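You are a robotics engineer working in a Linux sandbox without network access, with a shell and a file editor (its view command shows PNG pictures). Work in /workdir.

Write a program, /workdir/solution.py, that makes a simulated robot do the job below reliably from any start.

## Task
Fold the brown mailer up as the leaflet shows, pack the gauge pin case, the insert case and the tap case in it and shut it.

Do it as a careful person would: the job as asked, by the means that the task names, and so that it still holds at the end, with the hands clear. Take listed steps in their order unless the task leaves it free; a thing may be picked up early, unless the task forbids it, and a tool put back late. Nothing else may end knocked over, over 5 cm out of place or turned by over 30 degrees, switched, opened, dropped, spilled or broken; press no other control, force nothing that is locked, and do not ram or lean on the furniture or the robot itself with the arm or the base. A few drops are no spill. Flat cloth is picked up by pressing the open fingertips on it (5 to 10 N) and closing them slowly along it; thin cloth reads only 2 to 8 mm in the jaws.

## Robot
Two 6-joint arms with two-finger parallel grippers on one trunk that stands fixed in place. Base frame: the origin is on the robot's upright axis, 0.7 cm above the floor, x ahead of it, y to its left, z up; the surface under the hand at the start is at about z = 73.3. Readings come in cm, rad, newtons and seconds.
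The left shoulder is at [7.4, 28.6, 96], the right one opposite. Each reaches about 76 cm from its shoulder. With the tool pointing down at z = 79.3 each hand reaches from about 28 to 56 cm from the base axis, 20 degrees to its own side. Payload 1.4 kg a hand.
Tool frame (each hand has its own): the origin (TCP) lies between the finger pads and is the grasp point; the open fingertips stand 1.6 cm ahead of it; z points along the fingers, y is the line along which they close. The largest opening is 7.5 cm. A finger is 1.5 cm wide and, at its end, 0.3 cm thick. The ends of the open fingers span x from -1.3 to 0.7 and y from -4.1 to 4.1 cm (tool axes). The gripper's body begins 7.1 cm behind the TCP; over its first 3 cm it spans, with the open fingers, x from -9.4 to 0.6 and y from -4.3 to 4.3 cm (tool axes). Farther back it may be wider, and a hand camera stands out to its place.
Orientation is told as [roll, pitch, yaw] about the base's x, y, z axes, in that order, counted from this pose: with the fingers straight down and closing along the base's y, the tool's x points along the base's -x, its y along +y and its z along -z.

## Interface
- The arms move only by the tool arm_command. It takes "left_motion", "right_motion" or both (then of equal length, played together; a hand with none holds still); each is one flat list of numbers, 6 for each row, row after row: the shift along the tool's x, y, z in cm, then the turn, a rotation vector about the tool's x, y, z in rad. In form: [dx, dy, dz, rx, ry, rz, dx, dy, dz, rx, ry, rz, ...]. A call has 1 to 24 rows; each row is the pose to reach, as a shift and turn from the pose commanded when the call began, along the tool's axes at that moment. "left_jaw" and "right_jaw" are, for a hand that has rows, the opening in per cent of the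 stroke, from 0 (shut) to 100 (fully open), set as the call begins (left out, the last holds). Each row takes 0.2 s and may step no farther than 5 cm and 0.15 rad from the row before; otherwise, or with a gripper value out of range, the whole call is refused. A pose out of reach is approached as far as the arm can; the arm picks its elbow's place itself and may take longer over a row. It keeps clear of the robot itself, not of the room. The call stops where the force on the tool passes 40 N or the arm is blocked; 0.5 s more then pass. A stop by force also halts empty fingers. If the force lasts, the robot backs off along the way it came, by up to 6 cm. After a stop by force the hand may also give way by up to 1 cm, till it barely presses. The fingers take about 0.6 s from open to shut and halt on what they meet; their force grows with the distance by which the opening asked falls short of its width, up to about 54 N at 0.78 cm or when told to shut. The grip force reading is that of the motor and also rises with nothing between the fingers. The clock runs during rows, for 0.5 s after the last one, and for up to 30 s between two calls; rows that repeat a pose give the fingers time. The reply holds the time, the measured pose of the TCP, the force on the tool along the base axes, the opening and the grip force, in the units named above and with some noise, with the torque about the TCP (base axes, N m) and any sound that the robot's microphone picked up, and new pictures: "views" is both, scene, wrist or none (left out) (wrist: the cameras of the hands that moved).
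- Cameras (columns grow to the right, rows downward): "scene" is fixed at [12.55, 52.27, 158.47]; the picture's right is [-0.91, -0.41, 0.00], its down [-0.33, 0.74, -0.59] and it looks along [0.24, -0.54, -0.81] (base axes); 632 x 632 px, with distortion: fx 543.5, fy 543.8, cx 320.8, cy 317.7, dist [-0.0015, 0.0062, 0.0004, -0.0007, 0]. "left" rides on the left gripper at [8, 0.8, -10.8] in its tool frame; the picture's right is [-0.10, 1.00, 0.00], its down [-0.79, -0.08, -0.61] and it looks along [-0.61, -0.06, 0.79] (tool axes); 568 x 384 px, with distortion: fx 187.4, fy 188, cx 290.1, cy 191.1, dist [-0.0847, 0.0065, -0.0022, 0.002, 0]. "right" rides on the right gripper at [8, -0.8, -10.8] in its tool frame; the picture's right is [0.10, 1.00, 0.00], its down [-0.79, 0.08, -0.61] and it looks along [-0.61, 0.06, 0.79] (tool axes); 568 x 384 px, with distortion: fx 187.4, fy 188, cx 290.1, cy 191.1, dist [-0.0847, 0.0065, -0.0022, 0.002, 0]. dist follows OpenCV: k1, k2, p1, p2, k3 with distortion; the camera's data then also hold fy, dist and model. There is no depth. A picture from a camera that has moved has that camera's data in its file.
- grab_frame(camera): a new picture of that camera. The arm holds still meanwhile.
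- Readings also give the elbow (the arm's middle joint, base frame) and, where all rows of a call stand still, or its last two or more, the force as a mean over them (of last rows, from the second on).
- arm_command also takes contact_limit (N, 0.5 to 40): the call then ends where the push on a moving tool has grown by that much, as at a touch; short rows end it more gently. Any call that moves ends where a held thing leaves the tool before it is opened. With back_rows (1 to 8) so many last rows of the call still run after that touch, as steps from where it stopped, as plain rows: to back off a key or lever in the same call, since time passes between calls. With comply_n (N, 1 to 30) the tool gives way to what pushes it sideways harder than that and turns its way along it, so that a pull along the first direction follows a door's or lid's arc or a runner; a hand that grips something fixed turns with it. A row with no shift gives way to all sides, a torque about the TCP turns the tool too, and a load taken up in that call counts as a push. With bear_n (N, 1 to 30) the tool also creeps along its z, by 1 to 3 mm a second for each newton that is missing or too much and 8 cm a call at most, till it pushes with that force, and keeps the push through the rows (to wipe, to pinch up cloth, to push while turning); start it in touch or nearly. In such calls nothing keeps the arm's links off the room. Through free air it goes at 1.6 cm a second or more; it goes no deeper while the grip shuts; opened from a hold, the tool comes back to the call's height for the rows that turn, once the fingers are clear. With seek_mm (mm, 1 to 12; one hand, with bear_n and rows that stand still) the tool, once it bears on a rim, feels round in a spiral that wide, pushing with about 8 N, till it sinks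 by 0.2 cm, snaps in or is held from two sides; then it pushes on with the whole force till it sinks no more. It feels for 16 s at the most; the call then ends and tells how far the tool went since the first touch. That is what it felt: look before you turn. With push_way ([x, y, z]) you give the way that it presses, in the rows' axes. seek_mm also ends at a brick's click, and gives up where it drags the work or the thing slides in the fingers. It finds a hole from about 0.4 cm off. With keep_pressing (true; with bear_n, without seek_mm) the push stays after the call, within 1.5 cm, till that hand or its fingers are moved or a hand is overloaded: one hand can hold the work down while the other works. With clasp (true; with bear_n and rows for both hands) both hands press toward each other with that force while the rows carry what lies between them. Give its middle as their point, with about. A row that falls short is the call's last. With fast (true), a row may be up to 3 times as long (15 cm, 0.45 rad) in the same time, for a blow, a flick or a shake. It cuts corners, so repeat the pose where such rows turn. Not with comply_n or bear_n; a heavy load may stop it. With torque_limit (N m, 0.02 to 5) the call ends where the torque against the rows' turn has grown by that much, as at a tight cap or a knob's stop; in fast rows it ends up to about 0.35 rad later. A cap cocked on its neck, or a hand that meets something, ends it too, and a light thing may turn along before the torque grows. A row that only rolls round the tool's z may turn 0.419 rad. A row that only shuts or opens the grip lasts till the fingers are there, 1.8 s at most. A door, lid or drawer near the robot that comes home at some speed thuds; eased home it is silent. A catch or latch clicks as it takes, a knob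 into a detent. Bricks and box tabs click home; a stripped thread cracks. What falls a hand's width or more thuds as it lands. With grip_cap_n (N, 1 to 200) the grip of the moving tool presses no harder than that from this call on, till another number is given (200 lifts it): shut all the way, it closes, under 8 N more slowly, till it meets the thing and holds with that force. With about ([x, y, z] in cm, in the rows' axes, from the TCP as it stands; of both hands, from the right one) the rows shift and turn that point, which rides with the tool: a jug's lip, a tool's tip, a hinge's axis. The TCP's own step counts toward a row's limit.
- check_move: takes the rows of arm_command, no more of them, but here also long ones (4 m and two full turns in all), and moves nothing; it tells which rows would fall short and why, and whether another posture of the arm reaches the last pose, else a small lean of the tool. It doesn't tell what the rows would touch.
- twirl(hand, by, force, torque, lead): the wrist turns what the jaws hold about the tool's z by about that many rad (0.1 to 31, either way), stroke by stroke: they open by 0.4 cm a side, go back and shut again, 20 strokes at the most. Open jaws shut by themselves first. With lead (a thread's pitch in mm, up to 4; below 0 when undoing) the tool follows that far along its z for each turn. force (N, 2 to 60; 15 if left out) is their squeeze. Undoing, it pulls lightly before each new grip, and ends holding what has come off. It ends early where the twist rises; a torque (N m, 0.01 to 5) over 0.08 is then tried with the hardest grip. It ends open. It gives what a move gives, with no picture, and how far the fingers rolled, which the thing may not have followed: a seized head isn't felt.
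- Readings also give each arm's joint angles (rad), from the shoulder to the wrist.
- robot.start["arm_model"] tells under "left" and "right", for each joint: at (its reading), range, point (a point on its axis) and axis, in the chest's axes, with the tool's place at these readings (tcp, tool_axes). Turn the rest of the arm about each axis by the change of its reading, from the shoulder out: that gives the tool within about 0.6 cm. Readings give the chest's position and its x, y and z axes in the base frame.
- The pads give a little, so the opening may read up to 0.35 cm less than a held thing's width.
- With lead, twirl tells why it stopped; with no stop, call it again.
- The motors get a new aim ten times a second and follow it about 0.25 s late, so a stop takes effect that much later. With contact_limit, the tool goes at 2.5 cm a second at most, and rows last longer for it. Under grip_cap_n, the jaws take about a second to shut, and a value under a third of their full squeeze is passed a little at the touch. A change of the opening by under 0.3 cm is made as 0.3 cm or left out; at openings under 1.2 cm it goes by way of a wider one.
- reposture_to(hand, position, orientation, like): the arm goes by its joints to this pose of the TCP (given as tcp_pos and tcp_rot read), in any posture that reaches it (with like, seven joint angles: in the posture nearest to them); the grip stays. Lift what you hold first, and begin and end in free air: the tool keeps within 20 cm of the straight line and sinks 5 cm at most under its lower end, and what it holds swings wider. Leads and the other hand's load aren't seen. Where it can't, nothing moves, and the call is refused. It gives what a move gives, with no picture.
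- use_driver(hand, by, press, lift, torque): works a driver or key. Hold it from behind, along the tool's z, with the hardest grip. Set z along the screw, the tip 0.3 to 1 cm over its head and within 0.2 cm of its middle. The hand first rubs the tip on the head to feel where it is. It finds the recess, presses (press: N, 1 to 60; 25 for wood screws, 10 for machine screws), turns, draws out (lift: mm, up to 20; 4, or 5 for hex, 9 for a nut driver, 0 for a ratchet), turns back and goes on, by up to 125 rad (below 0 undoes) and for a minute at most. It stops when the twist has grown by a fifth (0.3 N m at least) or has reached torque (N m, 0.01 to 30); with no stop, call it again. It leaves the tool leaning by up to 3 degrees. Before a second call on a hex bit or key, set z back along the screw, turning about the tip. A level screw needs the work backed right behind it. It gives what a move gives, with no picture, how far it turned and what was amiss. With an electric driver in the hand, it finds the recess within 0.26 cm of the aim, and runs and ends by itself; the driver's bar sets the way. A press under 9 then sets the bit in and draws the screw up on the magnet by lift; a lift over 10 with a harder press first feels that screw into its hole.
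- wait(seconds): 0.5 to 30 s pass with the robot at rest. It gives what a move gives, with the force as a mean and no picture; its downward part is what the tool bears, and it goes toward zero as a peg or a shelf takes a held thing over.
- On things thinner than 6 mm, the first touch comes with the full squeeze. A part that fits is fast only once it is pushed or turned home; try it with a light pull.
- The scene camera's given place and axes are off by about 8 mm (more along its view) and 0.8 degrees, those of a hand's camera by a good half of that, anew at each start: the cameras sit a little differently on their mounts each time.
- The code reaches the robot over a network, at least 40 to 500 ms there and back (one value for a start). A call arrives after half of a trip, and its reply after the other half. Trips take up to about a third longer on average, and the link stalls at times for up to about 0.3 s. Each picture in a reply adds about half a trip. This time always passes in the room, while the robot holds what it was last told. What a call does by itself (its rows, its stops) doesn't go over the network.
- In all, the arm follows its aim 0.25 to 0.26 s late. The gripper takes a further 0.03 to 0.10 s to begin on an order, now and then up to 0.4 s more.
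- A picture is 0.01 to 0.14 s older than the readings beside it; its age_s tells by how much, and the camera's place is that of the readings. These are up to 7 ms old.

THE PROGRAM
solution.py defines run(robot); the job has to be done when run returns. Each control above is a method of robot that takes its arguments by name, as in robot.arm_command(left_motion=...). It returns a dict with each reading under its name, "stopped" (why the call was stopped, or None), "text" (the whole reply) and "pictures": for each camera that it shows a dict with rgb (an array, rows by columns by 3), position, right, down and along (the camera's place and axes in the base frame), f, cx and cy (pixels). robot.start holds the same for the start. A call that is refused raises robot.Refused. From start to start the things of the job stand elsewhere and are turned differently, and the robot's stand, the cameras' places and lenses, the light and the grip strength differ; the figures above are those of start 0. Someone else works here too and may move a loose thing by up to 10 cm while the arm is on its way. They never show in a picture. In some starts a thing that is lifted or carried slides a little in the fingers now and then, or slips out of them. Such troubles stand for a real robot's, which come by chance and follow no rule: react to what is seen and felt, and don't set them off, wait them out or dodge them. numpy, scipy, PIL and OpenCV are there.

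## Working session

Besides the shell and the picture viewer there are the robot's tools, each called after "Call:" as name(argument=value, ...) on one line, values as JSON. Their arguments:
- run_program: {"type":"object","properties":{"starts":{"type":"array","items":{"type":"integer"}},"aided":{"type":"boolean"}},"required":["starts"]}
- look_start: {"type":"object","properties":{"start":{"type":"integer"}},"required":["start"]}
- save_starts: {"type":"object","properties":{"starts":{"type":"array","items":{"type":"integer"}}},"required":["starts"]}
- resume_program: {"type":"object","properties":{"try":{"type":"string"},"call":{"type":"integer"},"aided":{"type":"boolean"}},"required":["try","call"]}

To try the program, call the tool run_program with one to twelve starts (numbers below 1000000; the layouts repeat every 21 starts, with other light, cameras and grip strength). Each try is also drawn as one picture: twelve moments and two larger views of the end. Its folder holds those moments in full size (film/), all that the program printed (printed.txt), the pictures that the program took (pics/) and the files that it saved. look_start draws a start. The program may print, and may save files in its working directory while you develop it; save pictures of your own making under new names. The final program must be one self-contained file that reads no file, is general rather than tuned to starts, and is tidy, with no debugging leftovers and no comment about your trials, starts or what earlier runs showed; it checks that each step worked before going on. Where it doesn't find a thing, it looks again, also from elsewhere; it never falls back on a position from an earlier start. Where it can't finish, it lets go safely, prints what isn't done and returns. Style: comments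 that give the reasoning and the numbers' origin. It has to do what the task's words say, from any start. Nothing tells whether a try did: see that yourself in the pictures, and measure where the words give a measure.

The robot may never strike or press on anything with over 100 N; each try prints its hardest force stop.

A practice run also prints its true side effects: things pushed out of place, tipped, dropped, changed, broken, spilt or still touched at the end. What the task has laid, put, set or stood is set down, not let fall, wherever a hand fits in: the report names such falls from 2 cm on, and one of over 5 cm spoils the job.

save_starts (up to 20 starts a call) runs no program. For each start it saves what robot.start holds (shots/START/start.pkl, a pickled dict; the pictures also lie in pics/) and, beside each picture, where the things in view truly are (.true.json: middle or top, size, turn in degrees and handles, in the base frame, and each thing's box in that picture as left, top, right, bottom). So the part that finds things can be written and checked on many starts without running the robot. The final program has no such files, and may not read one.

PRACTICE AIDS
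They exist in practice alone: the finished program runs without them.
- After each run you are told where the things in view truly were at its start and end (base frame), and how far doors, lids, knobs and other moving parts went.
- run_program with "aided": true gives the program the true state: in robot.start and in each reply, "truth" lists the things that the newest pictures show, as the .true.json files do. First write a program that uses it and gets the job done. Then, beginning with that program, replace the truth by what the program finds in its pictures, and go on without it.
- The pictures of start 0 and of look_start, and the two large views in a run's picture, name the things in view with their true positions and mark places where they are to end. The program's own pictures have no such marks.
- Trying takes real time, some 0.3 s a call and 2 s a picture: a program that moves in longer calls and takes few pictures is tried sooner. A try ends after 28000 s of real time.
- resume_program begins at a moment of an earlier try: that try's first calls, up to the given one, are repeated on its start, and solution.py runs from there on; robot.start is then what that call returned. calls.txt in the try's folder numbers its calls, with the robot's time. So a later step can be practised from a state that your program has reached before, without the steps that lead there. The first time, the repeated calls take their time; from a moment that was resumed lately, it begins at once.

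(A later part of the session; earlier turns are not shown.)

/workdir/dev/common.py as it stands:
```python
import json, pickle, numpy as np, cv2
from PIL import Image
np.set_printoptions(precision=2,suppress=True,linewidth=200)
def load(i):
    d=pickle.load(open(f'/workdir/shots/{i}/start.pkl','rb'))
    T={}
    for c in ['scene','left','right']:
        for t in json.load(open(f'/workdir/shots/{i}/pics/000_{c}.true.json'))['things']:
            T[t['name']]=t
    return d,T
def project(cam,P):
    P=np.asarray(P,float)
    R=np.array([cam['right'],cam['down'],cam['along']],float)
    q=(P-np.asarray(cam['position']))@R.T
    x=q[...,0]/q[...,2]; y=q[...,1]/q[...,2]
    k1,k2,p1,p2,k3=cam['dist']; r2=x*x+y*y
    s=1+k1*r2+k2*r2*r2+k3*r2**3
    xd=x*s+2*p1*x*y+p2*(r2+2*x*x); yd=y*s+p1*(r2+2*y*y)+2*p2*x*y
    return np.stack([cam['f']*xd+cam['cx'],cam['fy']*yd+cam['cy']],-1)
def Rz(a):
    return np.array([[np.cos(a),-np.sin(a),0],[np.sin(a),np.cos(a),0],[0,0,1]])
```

View /workdir/tmp/outline.png

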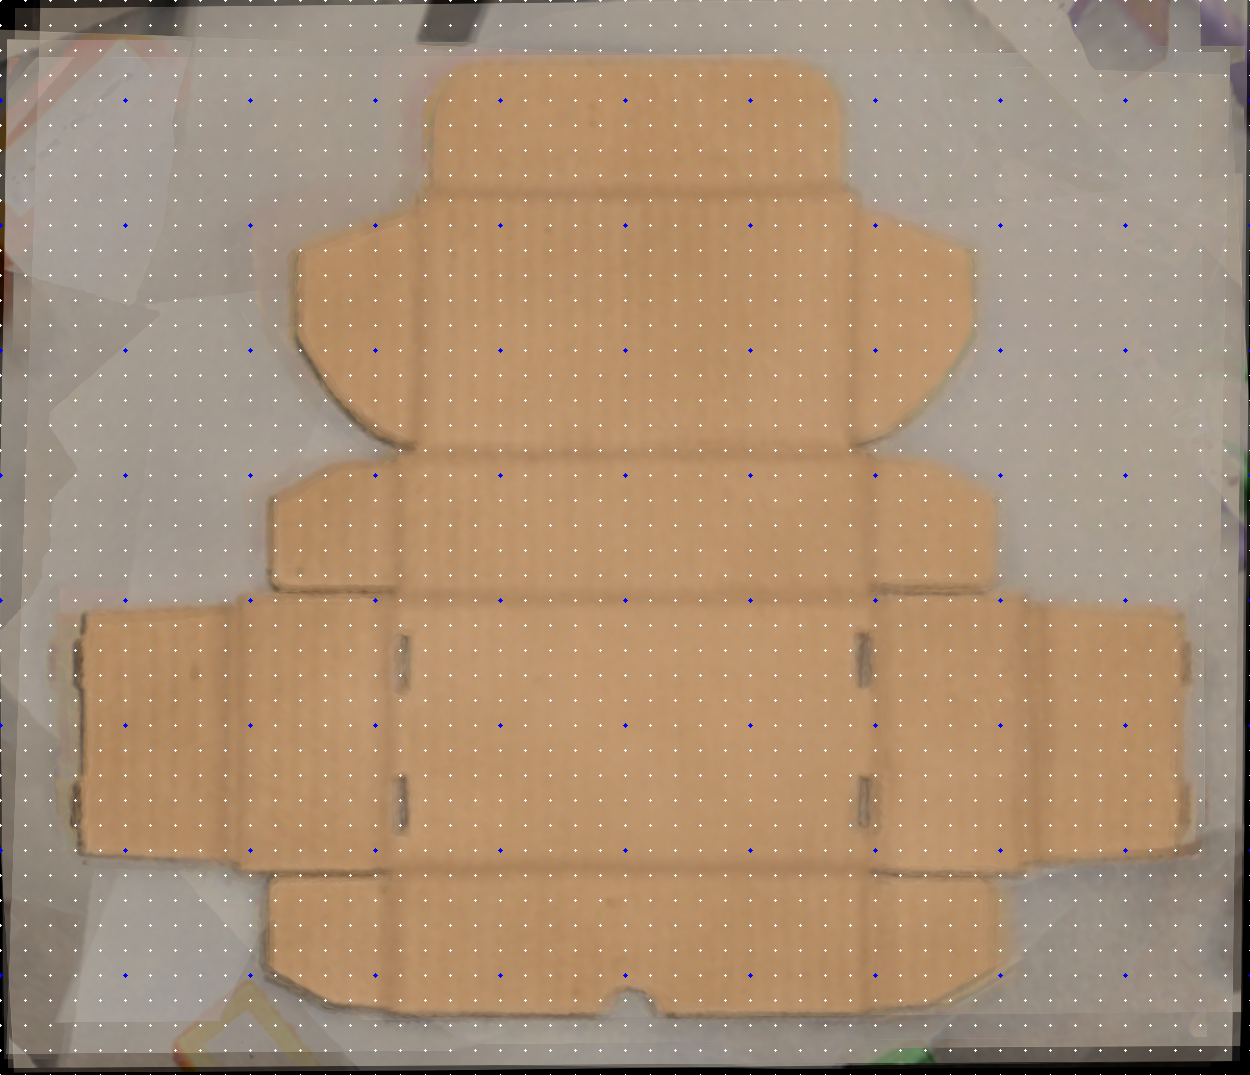

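```bash
cd /workdir
cat > dev/lib0.py <<'E'
import numpy as np, cv2, pickle, time
from scipy.spatial.transform import Rotation as Rot
np.set_printoptions(precision=2,suppress=True,linewidth=200)
R0=np.diag([-1.,1,-1])
def rv(v): return Rot.from_rotvec(v).as_matrix()
def logr(R): return Rot.from_matrix(R).as_rotvec()
def Rz(a): return rv([0,0,a])
def unit(v): v=np.asarray(v,float); return v/np.linalg.norm(v)
def rpy(e): return Rot.from_euler('xyz',e).as_matrix()@R0
def frame(z,x):
    z=unit(z); x=unit(np.asarray(x,float)-z*np.dot(x,z)); return np.c_[x,np.cross(z,x),z]
class Bot:
    def __init__(s,robot):
        s.r=robot; s.last=robot.start; s.log=[]
        s.cmd={h:s.meas(h) for h in ('left','right')}
    def meas(s,h): return np.array(s.last[h+'_tcp_pos'],float),rpy(s.last[h+'_tcp_rot'])
    def go(s,step=3.0,turn=0.12,views=None,jaw={},opts={},**paths):
        rows={}
        for h,ws in paths.items():
            if isinstance(ws,tuple): ws=[ws]
            p,R=s.cmd[h]; out=[]
            for q,Q in ws:
                q=np.asarray(q,float); Q=R if Q is None else Q
                w=logr(R.T@Q); n=max(1,int(np.ceil(max(np.linalg.norm(q-p)/step,np.linalg.norm(w)/turn))))
                out+=[(p+(q-p)*k/n,R@rv(w*k/n)) for k in range(1,n+1)]
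                p,R=q,Q
            rows[h]=out
        n=max(map(len,rows.values()))
        for h in rows: rows[h]+=[rows[h][-1]]*(n-len(rows[h]))
        for i in range(0,n,24):
            kw=dict(opts)
            for h in rows:
                p,R=s.cmd[h]
                kw[h+'_motion']=[float(x) for q,Q in rows[h][i:i+24] for x in np.r_[R.T@(q-p),logr(R.T@Q)]]
                if h in jaw: kw[h+'_jaw']=jaw[h]
                s.cmd[h]=rows[h][i:i+24][-1]
            if views and i+24>=n: kw['views']=views
            s.last=s.r.arm_command(**kw)
            s.note(list(rows))
            if s.last['stopped']: print('   STOP',s.last['stopped']); break
        return s.last
    def note(s,hs):
        d=dict(s.last); d['cmd']=dict(s.cmd); s.log.append(d)
        for h in hs:
            p,R=s.meas(h); q,Q=s.cmd[h]
            print(len(s.log),s.last['time_s'],h[0],'cmd',q,'err',p-q,np.degrees(logr(R@Q.T)),'F',s.last[h+'_wrist_force'],'w',s.last[h+'_gripper_width'])
    def grab(s,c):
        d=s.r.grab_frame(camera=c); e=dict(s.last); e.update(d); e['cmd']=dict(s.cmd); s.log.append(e); return d
    def save(s): pickle.dump(s.log,open('log.pkl','wb'))
E
cat > dev/e1.py <<'E'
def run(robot):
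    b=Bot(robot)
    try:
        print([k for k in robot.start])
        c=robot.start['pictures']['scene']
        P=c['position']+c['along']*45
        print(P)
        d=unit(np.r_[c['along'][:2],0]); a0=np.arctan2(d[1],d[0])
        b.go(right=([25,-35,100],None))
        for yaw in (-135,-90,-45,0,45,90):
            r=b.go(left=(P-[0,0,9],Rz(np.radians(yaw))@R0),views='both')
        print(r['text']); print([k for k in r]); print(r.get('truth'))
        for yaw in (45,0,-45,-90):
            b.go(left=(P-[0,0,9],Rz(np.radians(yaw))@R0),views='both',jaw={'left':0})
        b.go(left=([35,15,90],R0),views='both')
        r=b.go(left=([35,15,70],R0),step=1,opts=dict(contact_limit=8),views='both')
        print(r['text'])
        for k in range(3):
            r=robot.arm_command(left_motion=[0]*12); print(r['left_tcp_pos'],r['left_tcp_rot'],r['left_wrist_force'])
        for k in range(6):
            r=robot.arm_command(left_motion=[0,0,.3,0,0,0]*3); print(r['left_tcp_pos'],r['left_tcp_rot'],r['left_wrist_force'])
        for k in range(12):
            r=robot.arm_command(left_motion=[0,0,-.3,0,0,0]*3); print(r['left_tcp_pos'],r['left_tcp_rot'],r['left_wrist_force'])
        print(robot.check_move(left_motion=[-40,0,0,0,0,0]))
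        print({k:v for k,v in robot.grab_frame(camera='left').items() if k not in('pictures','truth')})
    finally: b.save()
E
cat dev/lib0.py dev/e1.py > solution.py
```

```text
(no output)
```

Call:
run_program(starts=[20], aided=true)

```text
start 20: the program ran to its end; ended at 60 s after 36 calls; force stops 0; side effects: none; picture: runs/003_start20/film.png
truly, at the start (base frame, cm): brown mailer middle [47.7, 3.8, 74.3], turned -89.0 degrees; gauge pin case middle [41.5, -27.0, 75.0], turned 24.0 degrees; brown mailer inside top [48.1, 3.8, 74.4], turned -89.0 degrees; insert case middle [68.5, 25.6, 74.9], turned 134.0 degrees; tap case middle [58.8, -16.6, 74.9], turned -140.0 degrees; brown mailer right front ear middle [39.8, -8.3, 74.3], turned to -0.0 degrees (shut 90.0, open 0.0); brown mailer right inner wall middle [48.1, -15.4, 74.3], turned to 0.0 degrees (shut 90.0, open 0.0); brown mailer right wall top middle [48.0, -12.2, 74.3], turned to 0.0 degrees (shut 90.0, open 0.0); brown mailer right outer wall middle [48.0, -8.9, 74.3], turned to -0.0 degrees (shut 90.0, open 0.0); brown mailer left front ear middle [39.2, 15.5, 74.3], turned to -0.0 degrees (shut 90.0, open 0.0); brown mailer front wall middle [39.4, 3.6, 74.3], turned to 0.0 degrees (shut 90.0, open 0.0); brown mailer right back ear middle [56.1, -7.9, 74.3], turned to 0.0 degrees (shut 90.0, open 0.0); brown mailer left outer wall middle [47.4, 16.5, 74.3], turned to -0.0 degrees (shut 90.0, open 0.0); brown mailer left wall top middle [47.3, 19.8, 74.3], turned to 0.0 degrees (shut 90.0, open 0.0); brown mailer left inner wall middle [47.2, 23.0, 74.3], turned to 0.0 degrees (shut 90.0, open 0.0); brown mailer back wall middle [56.0, 4.0, 74.3], turned to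 -0.0 degrees (shut 90.0, open 0.0)
truly, at the end (base frame, cm): brown mailer middle [47.7, 3.8, 74.3], turned -89.0 degrees; gauge pin case middle [41.5, -27.0, 75.0], turned 24.0 degrees; brown mailer inside top [48.1, 3.8, 74.4], turned -89.0 degrees; insert case middle [68.5, 25.6, 74.9], turned 134.0 degrees; tap case middle [58.8, -16.6, 74.9], turned -140.0 degrees; brown mailer left front ear middle [39.2, 15.5, 74.3], turned to 0.0 degrees (shut 90.0, open 0.0); brown mailer left outer wall middle [47.4, 16.5, 74.3], turned to 0.0 degrees (shut 90.0, open 0.0); brown mailer left wall top middle [47.3, 19.8, 74.3], turned to 0.0 degrees (shut 90.0, open 0.0); brown mailer front wall middle [39.4, 3.6, 74.3], turned to 0.0 degrees (shut 90.0, open 0.0); brown mailer left inner wall middle [47.2, 23.0, 74.3], turned to 0.0 degrees (shut 90.0, open 0.0); brown mailer left back ear middle [55.5, 15.9, 74.3], turned to 0.0 degrees (shut 90.0, open 0.0); brown mailer back wall middle [56.0, 4.0, 74.3], turned to -0.0 degrees (shut 90.0, open 0.0); brown mailer right front ear middle [39.8, -8.3, 74.3], turned to -0.0 degrees (shut 90.0, open 0.0); brown mailer left lid wing middle [63.9, 15.0, 74.3], turned to 0.0 degrees (shut 90.0, open 0.0); brown mailer right outer wall middle [48.0, -8.9, 74.3], turned to -0.0 degrees (shut 90.0, open 0.0); brown mailer lid middle [64.1, 4.2, 74.3], turned to 0.0 degrees (shut 90.0, open 0.0)
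truly, parts that move: brown mailer right front ear turns from 90 (shut) to 0 (open) degrees: -0 at the start, -0 to -0 on the way, -0 at the end; brown mailer right inner wall turns from 90 (shut) to 0 (open) degrees: 0 at the start, 0 to 0 on the way, 0 at the end; brown mailer right wall top turns from 90 (shut) to 0 (open) degrees: 0 at the start, 0 to 0 on the way, 0 at the end; brown mailer right outer wall turns from 90 (shut) to 0 (open) degrees: -0 at the start, -0 to -0 on the way, -0 at the end; brown mailer left front ear turns from 90 (shut) to 0 (open) degrees: -0 at the start, -0 to -0 on the way, 0 at the end; brown mailer front wall turns from 90 (shut) to 0 (open) degrees: 0 at the start, 0 to 0 on the way, 0 at the end; brown mailer right back ear turns from 90 (shut) to 0 (open) degrees: 0 at the start, 0 to 0 on the way, 0 at the end; brown mailer left outer wall turns from 90 (shut) to 0 (open) degrees: -0 at the start, -0 to -0 on the way, 0 at the end
'yaw': -89.0}, {'name': 'insert case', 'centre': [68.5, 25.6, 74.9], 'size': [9.8, 4.0, 1.6], 'yaw': 134.0, 'tilt': 0, 'foot_top_z': [74.1, 75.7]}, {'name': 'tap case', 'centre': [58.8, -16.6, 74.9], 'size': [10.4, 2.6, 1.6], 'yaw': -140.0, 'tilt': 0, 'foot_top_z': [74.1, 75.7]}, {'name': 'brown mailer left front ear', 'centre': [39.2, 15.5, 74.3], 'handles': [[39.6, 17.3, 74.3]], 'moves': 'turns', 'axis': [1.0, 0.02, 0.0], 'pivot': [39.1, 13.1, 74.3], 'now': 0.0, 'shut_open': [90.0, 0.0]}, {'name': 'brown mailer left outer wall', 'centre': [47.4, 16.5, 74.3], 'moves': 'turns', 'axis': [1.0, 0.02, 0.0], 'pivot': [47.4, 13.6, 74.3], 'now': 0.0, 'shut_open': [90.0, 0.0]}, {'name': 'brown mailer left wall top', 'centre': [47.3, 19.8, 74.3], 'moves': 'turns', 'axis': [1.0, 0.02, 0.0], 'pivot': [47.3, 19.4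, 74.3], 'now': 0.0, 'shut_open': [90.0, 0.0]}, {'name': 'brown mailer front wall', 'centre': [39.4, 3.6, 74.3], 'moves': 'turns', 'axis': [-0.02, 1.0, 0.0], 'pivot': [42.3, 3.7, 74.3], 'now': 0.0, 'shut_open': [90.0, 0.0]}, {'name': 'brown mailer left inner wall', 'centre': [47.2, 23.0, 74.3], 'handles': [[47.2, 25.0, 74.3]], 'moves': 'turns', 'axis': [1.0, 0.02, 0.0], 'pivot': [47.3, 20.1, 74.3], 'now': 0.0, 'shut_open': [90.0, 0.0]}, {'name': 'brown mailer left back ear', 'centre': [55.5, 15.9, 74.3], 'handles': [[55.1, 17.7, 74.3]], 'moves': 'turns', 'axis': [1.0, 0.02, 0.0], 'pivot': [55.8, 13.5, 74.3], 'now': 0.0, 'shut_open': [90.0, 0.0]}, {'name': 'brown mailer back wall', 'centre': [56.0, 4.0, 74.3], 'moves': 'turns', 'axis': [0.02, -1.0, 0.0], 'pivot': [53.1, 3.9, 74.3], 'now': -0.0, 'shut_open': [90.0, 0.0]}, {'name': 'brown mailer right front ear', 'centre': [39.8, -8.3, 74.3], 'handles': [[40.2, -10.1, 74.3]], 'moves': 'turns', 'axis': [-1.0, -0.02, 0.0], 'pivot': [39.5, -5.9, 74.3], 'now': -0.0, 'shut_open': [90.0, 0.0]}, {'name': 'brown mailer left lid wing', 'centre': [63.9, 15.0, 74.3], 'handles': [[65.0, 17.0, 74.3]], 'moves': 'turns', 'axis': [1.0, 0.02, 0.0], 'pivot': [63.7, 12.9, 74.3], 'now': 0.0, 'shut_open': [90.0, 0.0]}, {'name': 'brown mailer right outer wall', 'centre': [48.0, -8.9, 74.3], 'moves': 'turns', 'axis': [-1.0, -0.02, 0.0], 'pivot': [47.9, -6.0, 74.3], 'now': -0.0, 'shut_open': [90.0, 0.0]}, {'name': 'brown mailer lid', 'centre': [64.1, 4.2, 74.3], 'moves': 'turns', 'axis': [0.02, -1.0, 0.0], 'pivot': [58.9, 4.1, 74.3], 'now': 0.0, 'shut_open': [90.0, 0.0]}], 'pictures': {}}
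{'stopped': None, 'text': 'taken', 'taken': ''}
```

```bash
cd /workdir; ls runs/003_start20 runs/003_start20/*/; cut -c1-420 runs/003_start20/printed.txt | grep -v '^right_\|^chest'; head -5 runs/003_start20/calls.txt | cut -c1-300
```

```text
runs/003_start20:
calls.txt
film
film.png
log.pkl
pics
printed.txt
solution.py

runs/003_start20/film/:
00_0s.png
01_8s.png
02_10s.png
03_15s.png
04_17s.png
05_21s.png
06_23s.png
07_28s.png
08_36s.png
09_47s.png
10_53s.png
11_60s.png

runs/003_start20/pics/:
000_left.json
000_left.png
000_right.json
000_right.png
000_scene.json
000_scene.png
002_left.json
002_left.png
002_scene.json
002_scene.png
003_left.json
003_left.png
003_scene.json
003_scene.png
004_left.json
004_left.png
004_scene.json
004_scene.png
005_left.json
005_left.png
005_scene.json
005_scene.png
006_left.json
006_left.png
006_scene.json
006_scene.png
007_left.json
007_left.png
007_scene.json
007_scene.png
008_left.json
008_left.png
008_scene.json
008_scene.png
009_left.json
009_left.png
009_scene.json
009_scene.png
010_left.json
010_left.png
010_scene.json
010_scene.png
011_left.json
011_left.png
011_scene.json
011_scene.png
012_left.json
012_left.png
012_scene.json
012_scene.png
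013_left.json
013_left.png
013_scene.json
013_scene.png
040_left.json
040_left.png
['stopped', 'text', 'time_s', 'left_tcp_pos', 'left_tcp_rot', 'left_wrist_force', 'left_torque', 'left_gripper_width', 'left_grasp_force', 'left_joint angles', 'left_elbow', 'right_tcp_pos', 'right_tcp_rot', 'right_wrist_force', 'right_torque', 'right_gripper_width', 'right_grasp_force', 'right_joint angles', 'right_elbow', 'chest position', 'chest axes', 'truth', 'pictures', 'arm_model']
[ 34.59  36.98 110.64]
1 2.2 r cmd [ 25. -35. 100.] err [ 0.67 -0.06 -0.03] [-0.75 -0.57 -1.38] F [3.1, 0.4, 2.3] w 7.49
2 6.4 l cmd [ 34.59  36.98 101.64] err [-0.12 -3.09 -0.21] [ 0.38 -0.56 18.8 ] F [5.4, -1.7, 1.9] w 7.49
3 8.4 l cmd [ 34.59  36.98 101.64] err [-0.6  -2.83 -0.23] [ 0.32 -0.25 15.17] F [-5.5, -0.5, -3.4] w 7.49
4 10.5 l cmd [ 34.59  36.98 101.64] err [-0.68 -2.98 -0.18] [ 0.32 -0.53 15.09] F [-5.5, -1.5, -4.6] w 7.49
5 12.6 l cmd [ 34.59  36.98 101.64] err [-0.78 -2.77 -0.09] [ 0.37 -0.59 15.24] F [-5.4, -1.1, -2.3] w 7.49
6 14.6 l cmd [ 34.59  36.98 101.64] err [-0.54 -2.94 -0.51] [ 0.38  0.87 14.99] F [6.0, 0.5, 2.9] w 7.49
7 16.7 l cmd [ 34.59  36.98 101.64] err [-0.6  -3.04 -0.38] [ 0.29  0.85 15.03] F [5.5, 0.4, 3.2] w 7.49
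time_s: 16.7
left_tcp_pos: [33.99, 33.94, 101.26]
left_tcp_rot: [0.014, -0.007, 1.833]
left_wrist_force: [5.5, 0.4, 3.2]
left_torque: [0.01, 0.08, -0.05]
left_gripper_width: 7.49
left_grasp_force: 0.0
left_joint angles: [-0.291, 0.051, 0.0, 1.642, 1.463, 1.58, 1.541]
left_elbow: [9.21, 31.0, 122.4]
left joints allow a turn about the tool's z of: [3.84, -0.349]
['stopped', 'text', 'time_s', 'left_tcp_pos', 'left_tcp_rot', 'left_wrist_force', 'left_torque', 'left_gripper_width', 'left_grasp_force', 'left_joint angles', 'left_elbow', 'right_tcp_pos', 'right_tcp_rot', 'right_wrist_force', 'right_torque', 'right_gripper_width', 'right_grasp_force', 'right_joint angles', 'right_elbow', "left joints allow a turn about the tool's z of", 'chest position', 'chest axes', 'truth', 'pi
[{'name': 'brown mailer', 'centre': [47.7, 3.8, 74.3], 'size': [19.6, 10.8, 0.3], 'yaw': -89.0, 'tilt': 0, 'foot_top_z': [74.1, 74.4]}, {'name': 'gauge pin case', 'centre': [41.5, -27.0, 75.0], 'size': [7.4, 4.4, 1.7], 'yaw': 24.0, 'tilt': 0, 'foot_top_z': [74.1, 75.8]}, {'name': 'brown mailer inside', 'top': [48.1, 3.8, 74.4], 'size': [15.2, 8.1], 'yaw': -89.0}, {'name': 'insert case', 'centre': [68.5, 25.6, 74.9], 
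8 18.8 l cmd [ 34.59  36.98 101.64] err [-0.76 -2.67 -0.11] [ 0.45 -0.46 19.92] F [-6.4, -0.3, -3.2] w 0.0
9 20.9 l cmd [ 34.59  36.98 101.64] err [-0.68 -2.69 -0.12] [ 0.37 -0.46 19.88] F [-5.3, 0.0, -4.0] w 0.0
10 22.9 l cmd [ 34.59  36.98 101.64] err [-0.4  -2.71 -0.38] [ 0.33  0.26 19.9 ] F [4.9, 0.9, 2.0] w 0.0
11 25.0 l cmd [ 34.59  36.98 101.64] err [-0.69 -2.74 -0.52] [ 0.45  1.13 19.82] F [5.3, 1.5, 2.5] w 0.0
12 28.5 l cmd [35. 15. 90.] err [ 5.52 -1.5   0.05] [ 0.09  0.59 15.3 ] F [-6.6, 2.6, -1.4] w 0.0
13 36.0 l cmd [35. 15. 70.] err [ 6.54 -2.01  6.04] [-0.7  -0.75 17.3 ] F [0.0, 0.3, 1.9] w 0.0
   STOP stopped in row 17 (left hand): the force on the tool changed by as much as was asked; the commanded pose now lies on the row's line, as far along as the tool got
time_s: 36.0
left_tcp_pos: [41.54, 12.99, 76.04]
left_tcp_rot: [-0.014, -0.011, 0.302]
left_wrist_force: [0.0, 0.3, 1.9]
left_torque: [0.05, -0.02, -0.01]
left_gripper_width: 0.0
left_grasp_force: 45.5
left_joint angles: [0.375, 0.819, 0.0, 1.578, 0.73, 1.566, 0.675]
left_elbow: [25.8, 22.2, 114.01]
left joints allow a turn about the tool's z of: [2.793, -1.396]
stopped in row 17 (left hand): the force on the tool changed by as much as was asked; the commanded pose now lies on the row's line, as far along as the tool got
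[41.54, 12.99, 76.04] [-0.014, -0.011, 0.302] [0.1, -0.4, 2.6]
[41.54, 12.99, 76.04] [-0.014, -0.011, 0.302] [0.2, 0.7, 1.7]
[41.54, 12.99, 76.04] [-0.014, -0.011, 0.302] [-0.1, 0.4, 1.3]
[41.54, 12.98, 76.03] [-0.014, -0.011, 0.302] [-0.5, 0.9, 3.8]
[41.55, 12.97, 76.01] [-0.014, -0.011, 0.302] [-1.3, 0.7, 3.7]
[41.54, 12.97, 76.0] [-0.014, -0.011, 0.302] [-0.9, -0.9, 4.6]
[41.54, 12.97, 75.98] [-0.014, -0.011, 0.302] [-4.7, 2.2, 5.4]
[41.56, 13.0, 75.97] [-0.014, -0.011, 0.302] [-4.2, 1.7, 5.2]
[41.55, 12.98, 75.96] [-0.014, -0.011, 0.302] [-2.0, 0.7, 6.1]
[41.56, 13.01, 75.97] [-0.014, -0.011, 0.302] [-3.7, 1.7, 5.6]
[41.57, 13.02, 75.98] [-0.014, -0.011, 0.302] [-2.7, 2.0, 4.7]
[41.56, 13.0, 75.99] [-0.014, -0.011, 0.302] [-4.1, 1.8, 4.7]
[41.55, 12.99, 76.01] [-0.014, -0.011, 0.302] [-2.9, 1.2, 3.3]
[41.54, 12.97, 76.05] [-0.014, -0.011, 0.302] [-0.4, 0.7, 2.7]
[41.54, 13.01, 76.06] [-0.014, -0.011, 0.302] [-1.5, 1.3, 2.3]
[41.52, 12.99, 76.09] [-0.014, -0.009, 0.302] [0.0, 0.2, 1.4]
[41.47, 13.06, 76.09] [-0.012, -0.009, 0.302] [0.1, -0.7, -0.8]
[41.44, 13.06, 76.11] [-0.012, -0.007, 0.302] [0.2, 0.7, -1.7]
[41.08, 13.17, 76.2] [-0.002, 0.005, 0.302] [2.2, -0.7, -2.7]
[40.86, 13.25, 76.25] [0.005, 0.014, 0.302] [0.3, -0.6, -2.5]
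[40.73, 13.3, 76.35] [0.007, 0.018, 0.302] [0.0, -0.5, -3.9]
{'stopped': None, 'text': "left hand would fall short: row 1 (row 1: the arm can't take that pose from this posture; short by 27.0 cm and 0.0 rad; no clear posture reaches the last pose from here)", 'left hand would fall short': "row 1 (row 1: the arm can't take that pose from this posture; short by 27.0 cm and 0.0 rad; no clear posture reaches the last pose from here)", 'truth': [{'name': 'brown mailer', 'centre': [
{'stopped': None, 'text': 'taken', 'taken': ''}
1 2.2 s arm_command
2 6.4 s arm_command
3 8.4 s arm_command
4 10.5 s arm_command
5 12.6 s arm_command
```

View /workdir/runs/003_start20/film.png

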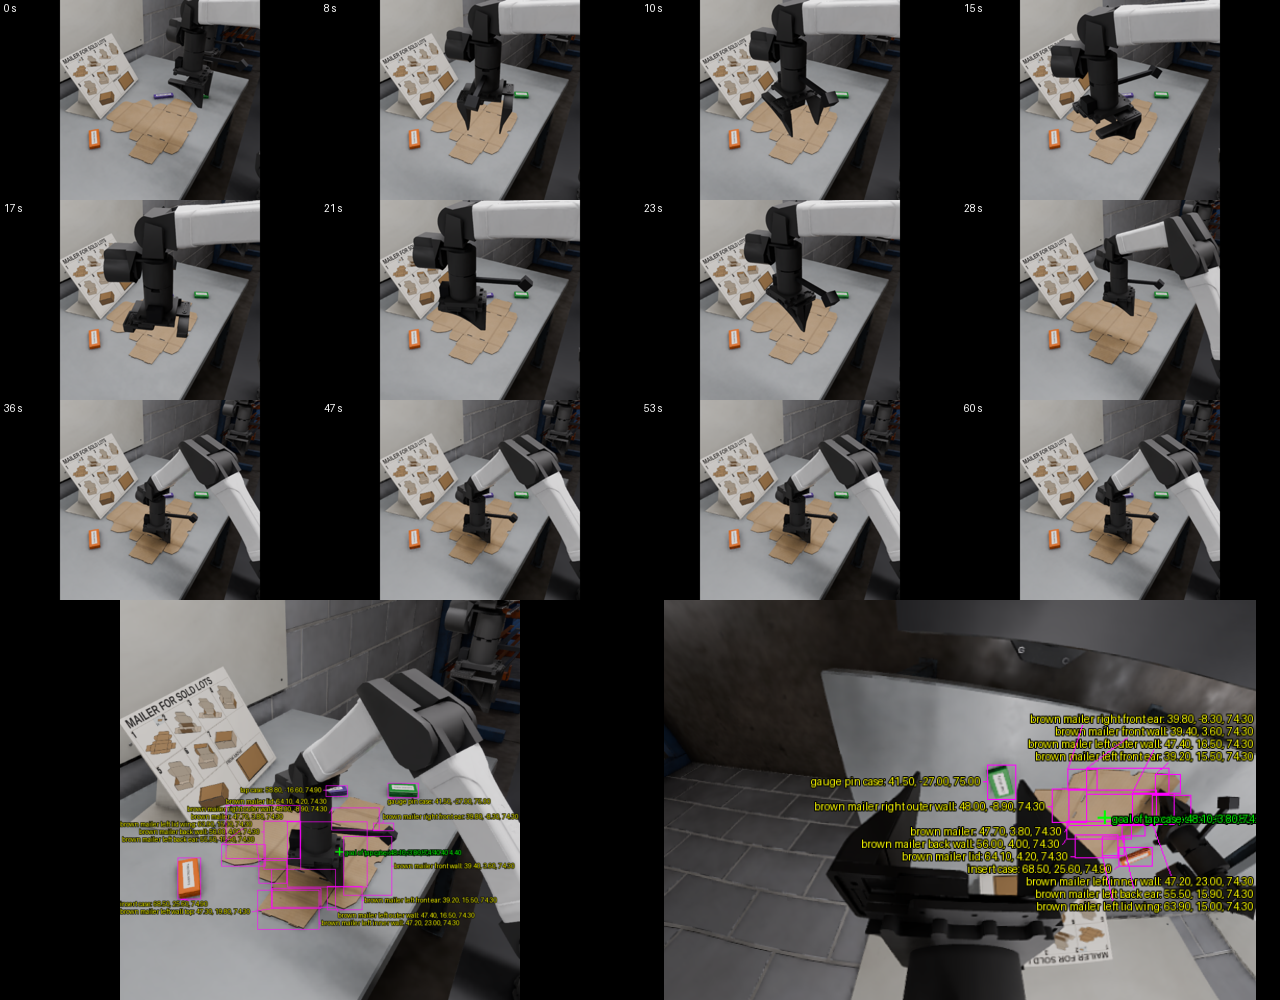

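```bash
cd /workdir; python3 -c "
from PIL import Image
import numpy as np
W=Image.new('RGB',(1800,1200))
for k,i in enumerate([3,4,5,6,9,11]):
    im=np.array(Image.open(f'runs/003_start20/pics/{i:03d}_scene.png').convert('RGB').crop((180,170,480,470)).resize((600,600),Image.BICUBIC))
    W.paste(Image.fromarray((255*(im/255)**0.5).astype('uint8')),(600*(k%3),600*(k//3)))
W.save('tmp/a.png')
W=Image.new('RGB',(1136,1536))
for k,i in enumerate([5,12]):
    im=np.array(Image.open(f'runs/003_start20/pics/{i:03d}_left.png').convert('RGB').resize((1136,768),Image.BICUBIC))
    W.paste(Image.fromarray((255*(im/255)**0.7).astype('uint8')),(0,768*k))
W.save('tmp/b.png')
"
```

```text
(no output)
```

View /workdir/tmp/a.png

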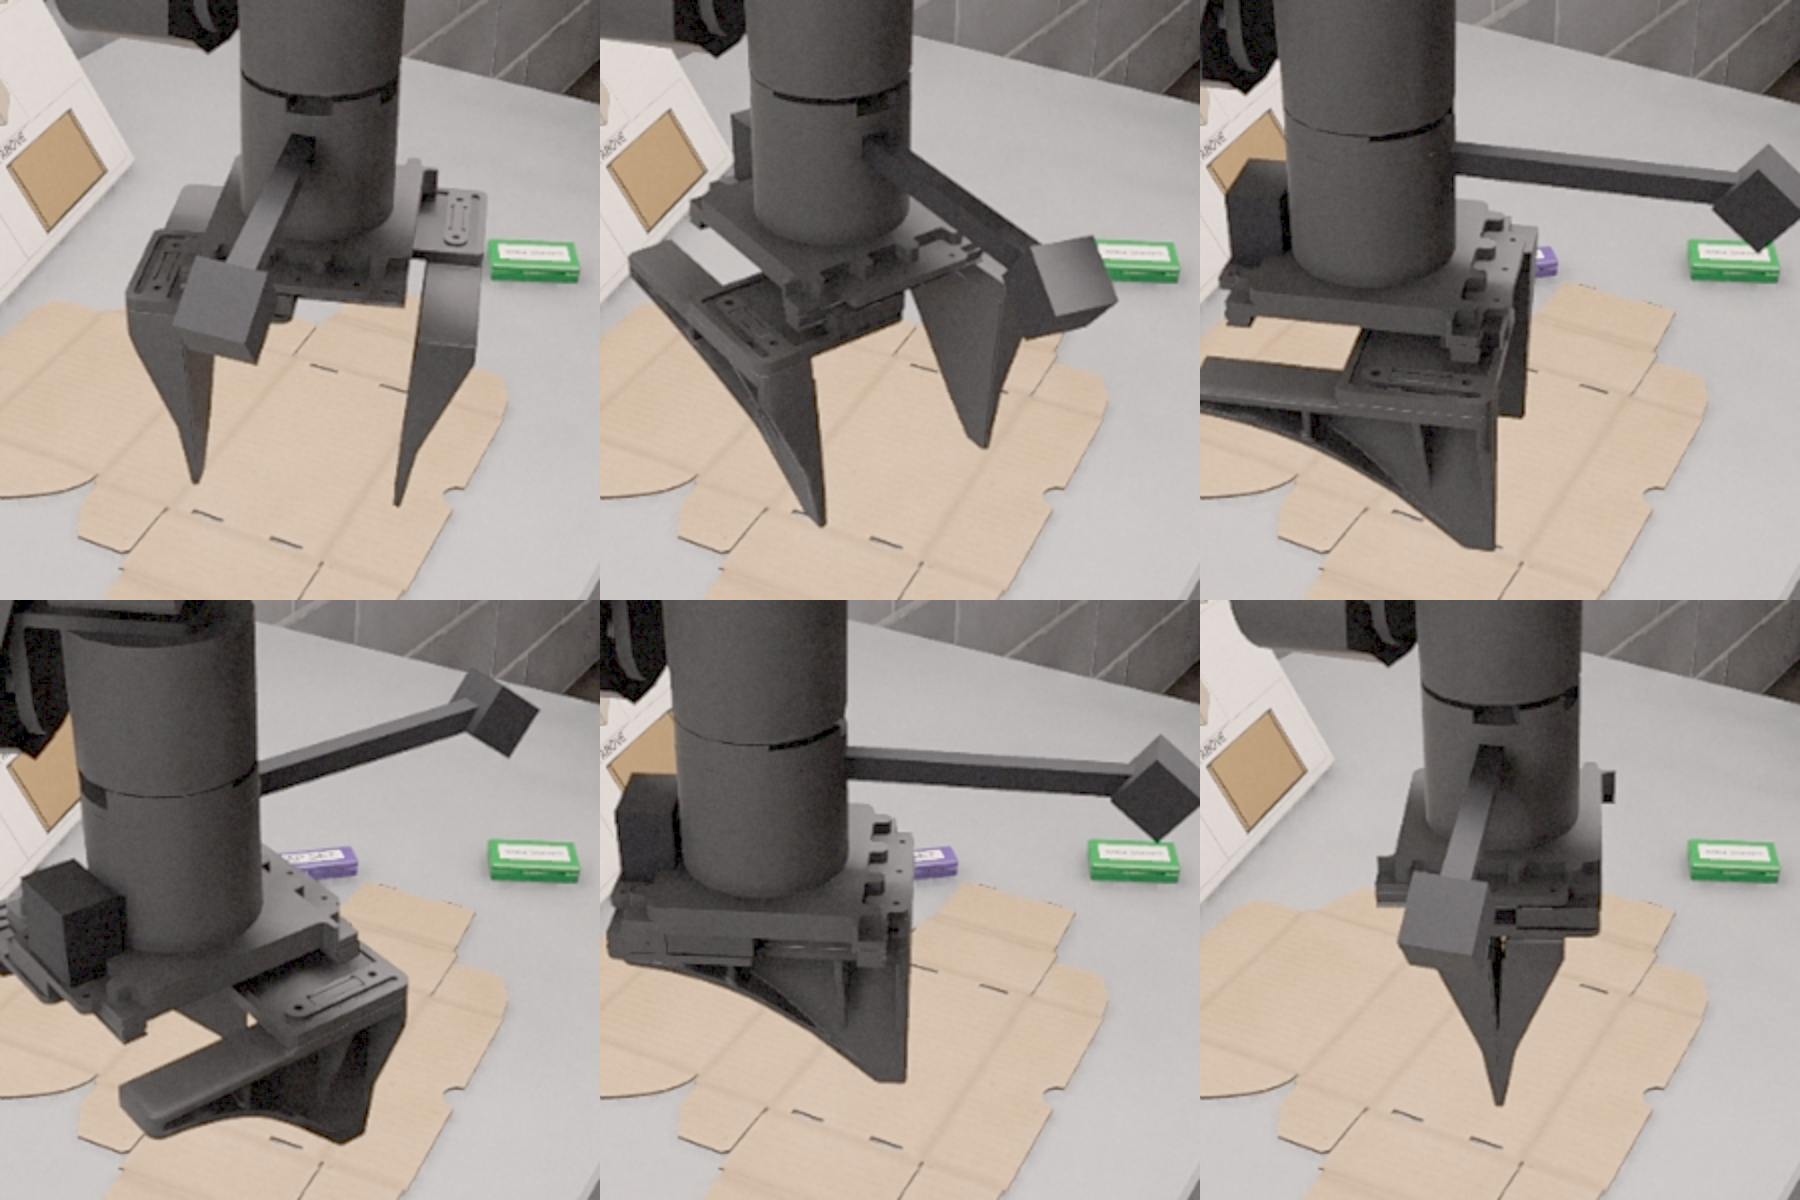

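View /workdir/tmp/b.png

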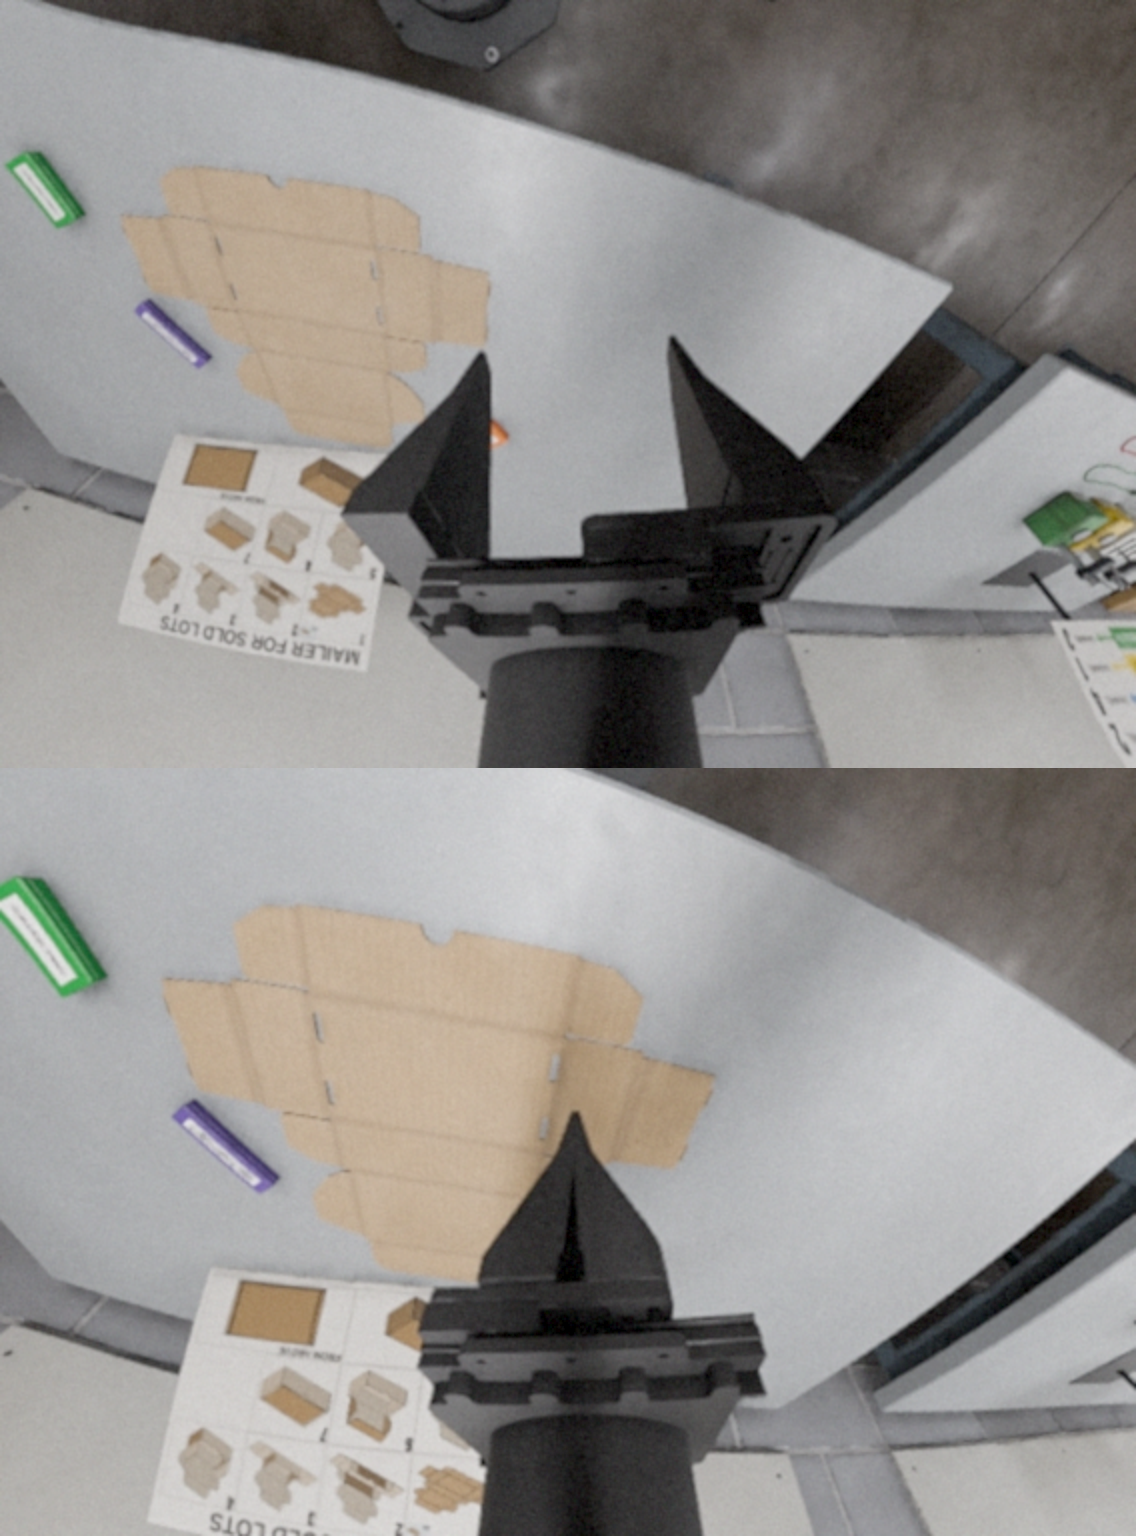

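Call:
save_starts(starts=[21,42,63,40,61,82,25,46,29,50,34,55,32,53,41,62,38,59,27,48])

```text
shots/21: start.pkl, pics/000_scene.true.json, pics/000_right.true.json, pics/000_left.true.json
shots/42: start.pkl, pics/000_scene.true.json, pics/000_right.true.json, pics/000_left.true.json
shots/63: start.pkl, pics/000_scene.true.json, pics/000_right.true.json, pics/000_left.true.json
shots/40: start.pkl, pics/000_scene.true.json, pics/000_right.true.json, pics/000_left.true.json
shots/61: start.pkl, pics/000_scene.true.json, pics/000_right.true.json, pics/000_left.true.json
shots/82: start.pkl, pics/000_scene.true.json, pics/000_right.true.json, pics/000_left.true.json
shots/25: start.pkl, pics/000_scene.true.json, pics/000_right.true.json, pics/000_left.true.json
shots/46: start.pkl, pics/000_scene.true.json, pics/000_right.true.json, pics/000_left.true.json
shots/29: start.pkl, pics/000_scene.true.json, pics/000_right.true.json, pics/000_left.true.json
shots/50: start.pkl, pics/000_scene.true.json, pics/000_right.true.json, pics/000_left.true.json
shots/34: start.pkl, pics/000_scene.true.json, pics/000_right.true.json, pics/000_left.true.json
shots/55: start.pkl, pics/000_scene.true.json, pics/000_right.true.json, pics/000_left.true.json
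shots/32: start.pkl, pics/000_scene.true.json, pics/000_right.true.json, pics/000_left.true.json
shots/53: start.pkl, pics/000_scene.true.json, pics/000_right.true.json, pics/000_left.true.json
shots/41: start.pkl, pics/000_scene.true.json, pics/000_right.true.json, pics/000_left.true.json
shots/62: start.pkl, pics/000_scene.true.json, pics/000_right.true.json, pics/000_left.true.json
shots/38: start.pkl, pics/000_scene.true.json, pics/000_right.true.json, pics/000_left.true.json
shots/59: start.pkl, pics/000_scene.true.json, pics/000_right.true.json, pics/000_left.true.json
shots/27: start.pkl, pics/000_scene.true.json, pics/000_right.true.json, pics/000_left.true.json
shots/48: start.pkl, pics/000_scene.true.json, pics/000_right.true.json, pics/000_left.true.json
```

```bash
cd /workdir/dev; cat > top.py <<'E'
from common import *
S=3
ys=np.arange(70,-60,-1/S); xs=np.arange(105,0,-1/S)
Y,X=np.meshgrid(ys,xs)
ims=[]
for i in list(range(21))+[21,42,40,61]:
    d,T=load(i); m=T['brown mailer']
    P=np.stack([X,Y,np.full_like(X,m['centre'][2])],-1)
    cam=d['pictures']['scene']
    uv=project(cam,P).astype(np.float32)
    im=cv2.remap(cam['rgb'],uv[...,0],uv[...,1],cv2.INTER_LINEAR)
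    for x in range(0,105,10):
        for y in range(-60,70,10): cv2.circle(im,(int((70-y)*S),int((105-x)*S)),3 if (x,y)==(40,0) else 1,(0,0,255),-1)
    for s in (1,-1): cv2.circle(im,(int((70-30*s)*S),int((105-6)*S)),53*S,(255,0,0),1)
    cv2.putText(im,str(i),(5,20),0,.7,(255,255,0),2)
    ims.append(im)
Image.fromarray(np.vstack([np.hstack(ims[k:k+5]) for k in range(0,25,5)])).save('../tmp/a.png')
for i in [0,21,42,63,19,40,61,82,4,25,46,8,29,50]:
    d,T=load(i); print(i,[(T[n]['centre'],T[n]['yaw']) for n in ('brown mailer','gauge pin case','insert case','tap case') if n in T],d['pictures']['scene']['position'],d['left_tcp_pos'])
for h in ('left','right'):
  for i in (0,1):
    A=load(i)[0]['arm_model'][h]; P=np.array(A['point']); ax=np.array(A['axis']); q=A['at']
    t=np.linalg.lstsq(np.c_[ax[5],-ax[6]],P[6]-P[5],rcond=None)[0]; W=P[5]+t[0]*ax[5]
    R=np.array(A['tool_axes'])
    u=(P[1]-P[0])[:2]; az=np.arctan2(u[1],u[0]); e=np.cross(ax[1],[0,0,1]); n=ax[1]
    def pol(v): return round(float(np.hypot(v@e,v[2])),3),round(float(np.arctan2(v[2],v@e)),4),round(float(v@n),3)
    print(h,q,np.arctan2(e[1],e[0]),pol(P[1]-P[0]),pol(P[3]-P[1]),pol(P[4]-P[3]),pol(W-P[4]),pol(ax[5]),R@(W-A['tcp']),R.T@(W-A['tcp']),R@ax[6],R@ax[5])
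E
python3 top.py
```

```text
0 [([37.2, -4.1, 73.5], -42.0), ([28.9, -28.2, 74.2], 29.0), ([36.2, 35.1, 74.1], 78.0), ([51.4, -39.7, 74.1], 176.0)] [ 12.55  52.27 158.47] [27.04, 4.0, 94.53]
21 [([37.2, -4.1, 73.7], -42.0), ([28.9, -28.2, 74.4], 29.0), ([36.2, 35.1, 74.3], 78.0), ([51.4, -39.7, 74.3], 176.0)] [ 14.27  59.17 153.32] [32.57, 8.12, 94.61]
42 [([37.2, -4.1, 73.5], -42.0), ([28.9, -28.2, 74.2], 29.0), ([36.2, 35.1, 74.2], 78.0), ([51.4, -39.7, 74.2], 176.0)] [  7.18  65.86 142.33] [31.64, 9.77, 94.55]
63 [([37.2, -4.1, 73.7], -42.0), ([28.9, -28.2, 74.4], 29.0), ([36.2, 35.1, 74.3], 78.0), ([51.4, -39.7, 74.3], 176.0)] [ 17.74  47.85 163.58] [26.48, 5.64, 100.05]
19 [([54.4, 13.4, 73.2], 79.0), ([74.8, -13.5, 73.9], 152.0), ([68.8, 40.6, 73.8], -118.0), ([49.3, -22.0, 73.8], 66.0)] [ 29.41 -62.18 159.23] [32.48, 22.4, 94.04]
40 [([54.4, 13.4, 75.1], 79.0), ([74.8, -13.5, 75.8], 152.0), ([68.8, 40.6, 75.8], -118.0), ([49.3, -22.0, 75.8], 66.0)] [ 27.73  79.76 139.59] [32.54, 21.97, 96.07]
61 [([54.4, 13.4, 74.1], 79.0), ([74.8, -13.5, 74.8], 152.0), ([68.8, 40.6, 74.7], -118.0), ([49.3, -22.0, 74.7], 66.0)] [ 36.75 -44.63 158.54] [32.73, 22.09, 100.35]
82 [([54.4, 13.4, 73.6], 79.0), ([74.8, -13.5, 74.3], 152.0), ([68.8, 40.6, 74.2], -118.0), ([49.3, -22.0, 74.2], 66.0)] [ 25.36 -48.83 169.98] [35.48, 16.58, 94.46]
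4 [([27.7, -5.7, 74.3], -96.0), ([47.8, -45.3, 75.0], 22.0), ([49.3, 24.4, 75.0], -136.0), ([29.8, -37.5, 75.0], -122.0)] [ 31.62  62.95 144.15] [27.21, -0.07, 95.42]
25 [([27.7, -5.7, 74.7], -96.0), ([47.8, -45.3, 75.4], 22.0), ([49.3, 24.4, 75.3], -136.0), ([29.8, -37.5, 75.3], -122.0)] [ 17.16 130.72 176.12] [26.94, 4.09, 95.69]
46 [([27.8, -5.7, 73.8], -96.0), ([47.8, -45.3, 74.5], 22.0), ([49.3, 24.4, 74.5], -136.0), ([29.8, -37.5, 74.5], -121.0)] [ 19.25  59.96 145.12] [27.16, 1.76, 94.89]
8 [([50.5, 20.1, 75.1], 149.0), ([54.7, -11.8, 75.8], 59.0), ([41.1, 57.1, 75.8], -113.0), ([43.3, -17.5, 75.8], -109.0)] [ 37.99 -45.97 164.46] [28.05, 27.7, 95.99]
29 [([50.5, 20.1, 74.5], 149.0), ([54.7, -11.8, 75.2], 59.0), ([41.1, 57.1, 75.1], -113.0), ([43.3, -17.5, 75.1], -109.0)] [ 31.26 -62.91 154.  ] [35.12, 33.45, 95.37]
50 [([50.5, 20.1, 73.4], 149.0), ([54.7, -11.8, 74.1], 59.0), ([41.1, 57.1, 74.1], -113.0), ([43.3, -17.5, 74.1], -109.0)] [ 38.71 -65.19 192.84] [34.19, 33.58, 98.04]
left [0.80076, 0.35378, 0.0, 1.54287, 1.23988, 1.57865, 0.78959] -0.8008141980645846 (4.553, 1.1157, -0.005) (26.404, 1.2172, 0.007) (25.226, -0.0857, -0.009) (7.4, -1.5656, 0.005) (1.0, 0.0051, -0.0) [ -4.4   -0.   -16.63] [ -4.1   -0.   -16.71] [-0. -0. -1.] [-0.7  -0.71 -0.  ]
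left [0.53966, 0.27978, 0.0, 1.64829, 1.21353, 1.58162, 0.53372] -0.5397506269932091 (4.551, 1.1167, -0.005) (26.399, 1.2907, 0.0) (25.22, -0.1168, 0.004) (7.4, -1.5706, 0.001) (1.0, 0.0001, -0.0) [ -4.4    0.   -16.64] [ -4.21   0.   -16.68] [-0. -0. -1.] [-0.86 -0.51  0.  ]
right [0.27803, 0.22672, 0.0, 1.59575, 1.32174, 1.55683, 0.27192] 0.27806614894095083 (4.552, 1.1165, 0.002) (26.397, 1.3439, 0.0) (25.22, -0.0115, -0.002) (7.399, -1.5732, 0.001) (1.0, 3.1389, -0.0) [ -4.4   -0.   -16.63] [ -4.61  -0.   -16.57] [ 0. -0.  1.] [ 0.96 -0.27 -0.  ]
right [0.50457, 0.22078, 0.0, 1.4186, 1.50657, 1.55823, 0.49445] 0.5046218435341225 (4.553, 1.1158, 0.003) (26.4, 1.3501, -0.004) (25.231, 0.1717, 0.001) (7.403, -1.5763, -0.004) (1.0, 3.1372, -0.0) [ -4.4   -0.01 -16.63] [ -4.73  -0.01 -16.54] [0. 0. 1.] [ 0.88 -0.47 -0.  ]
```

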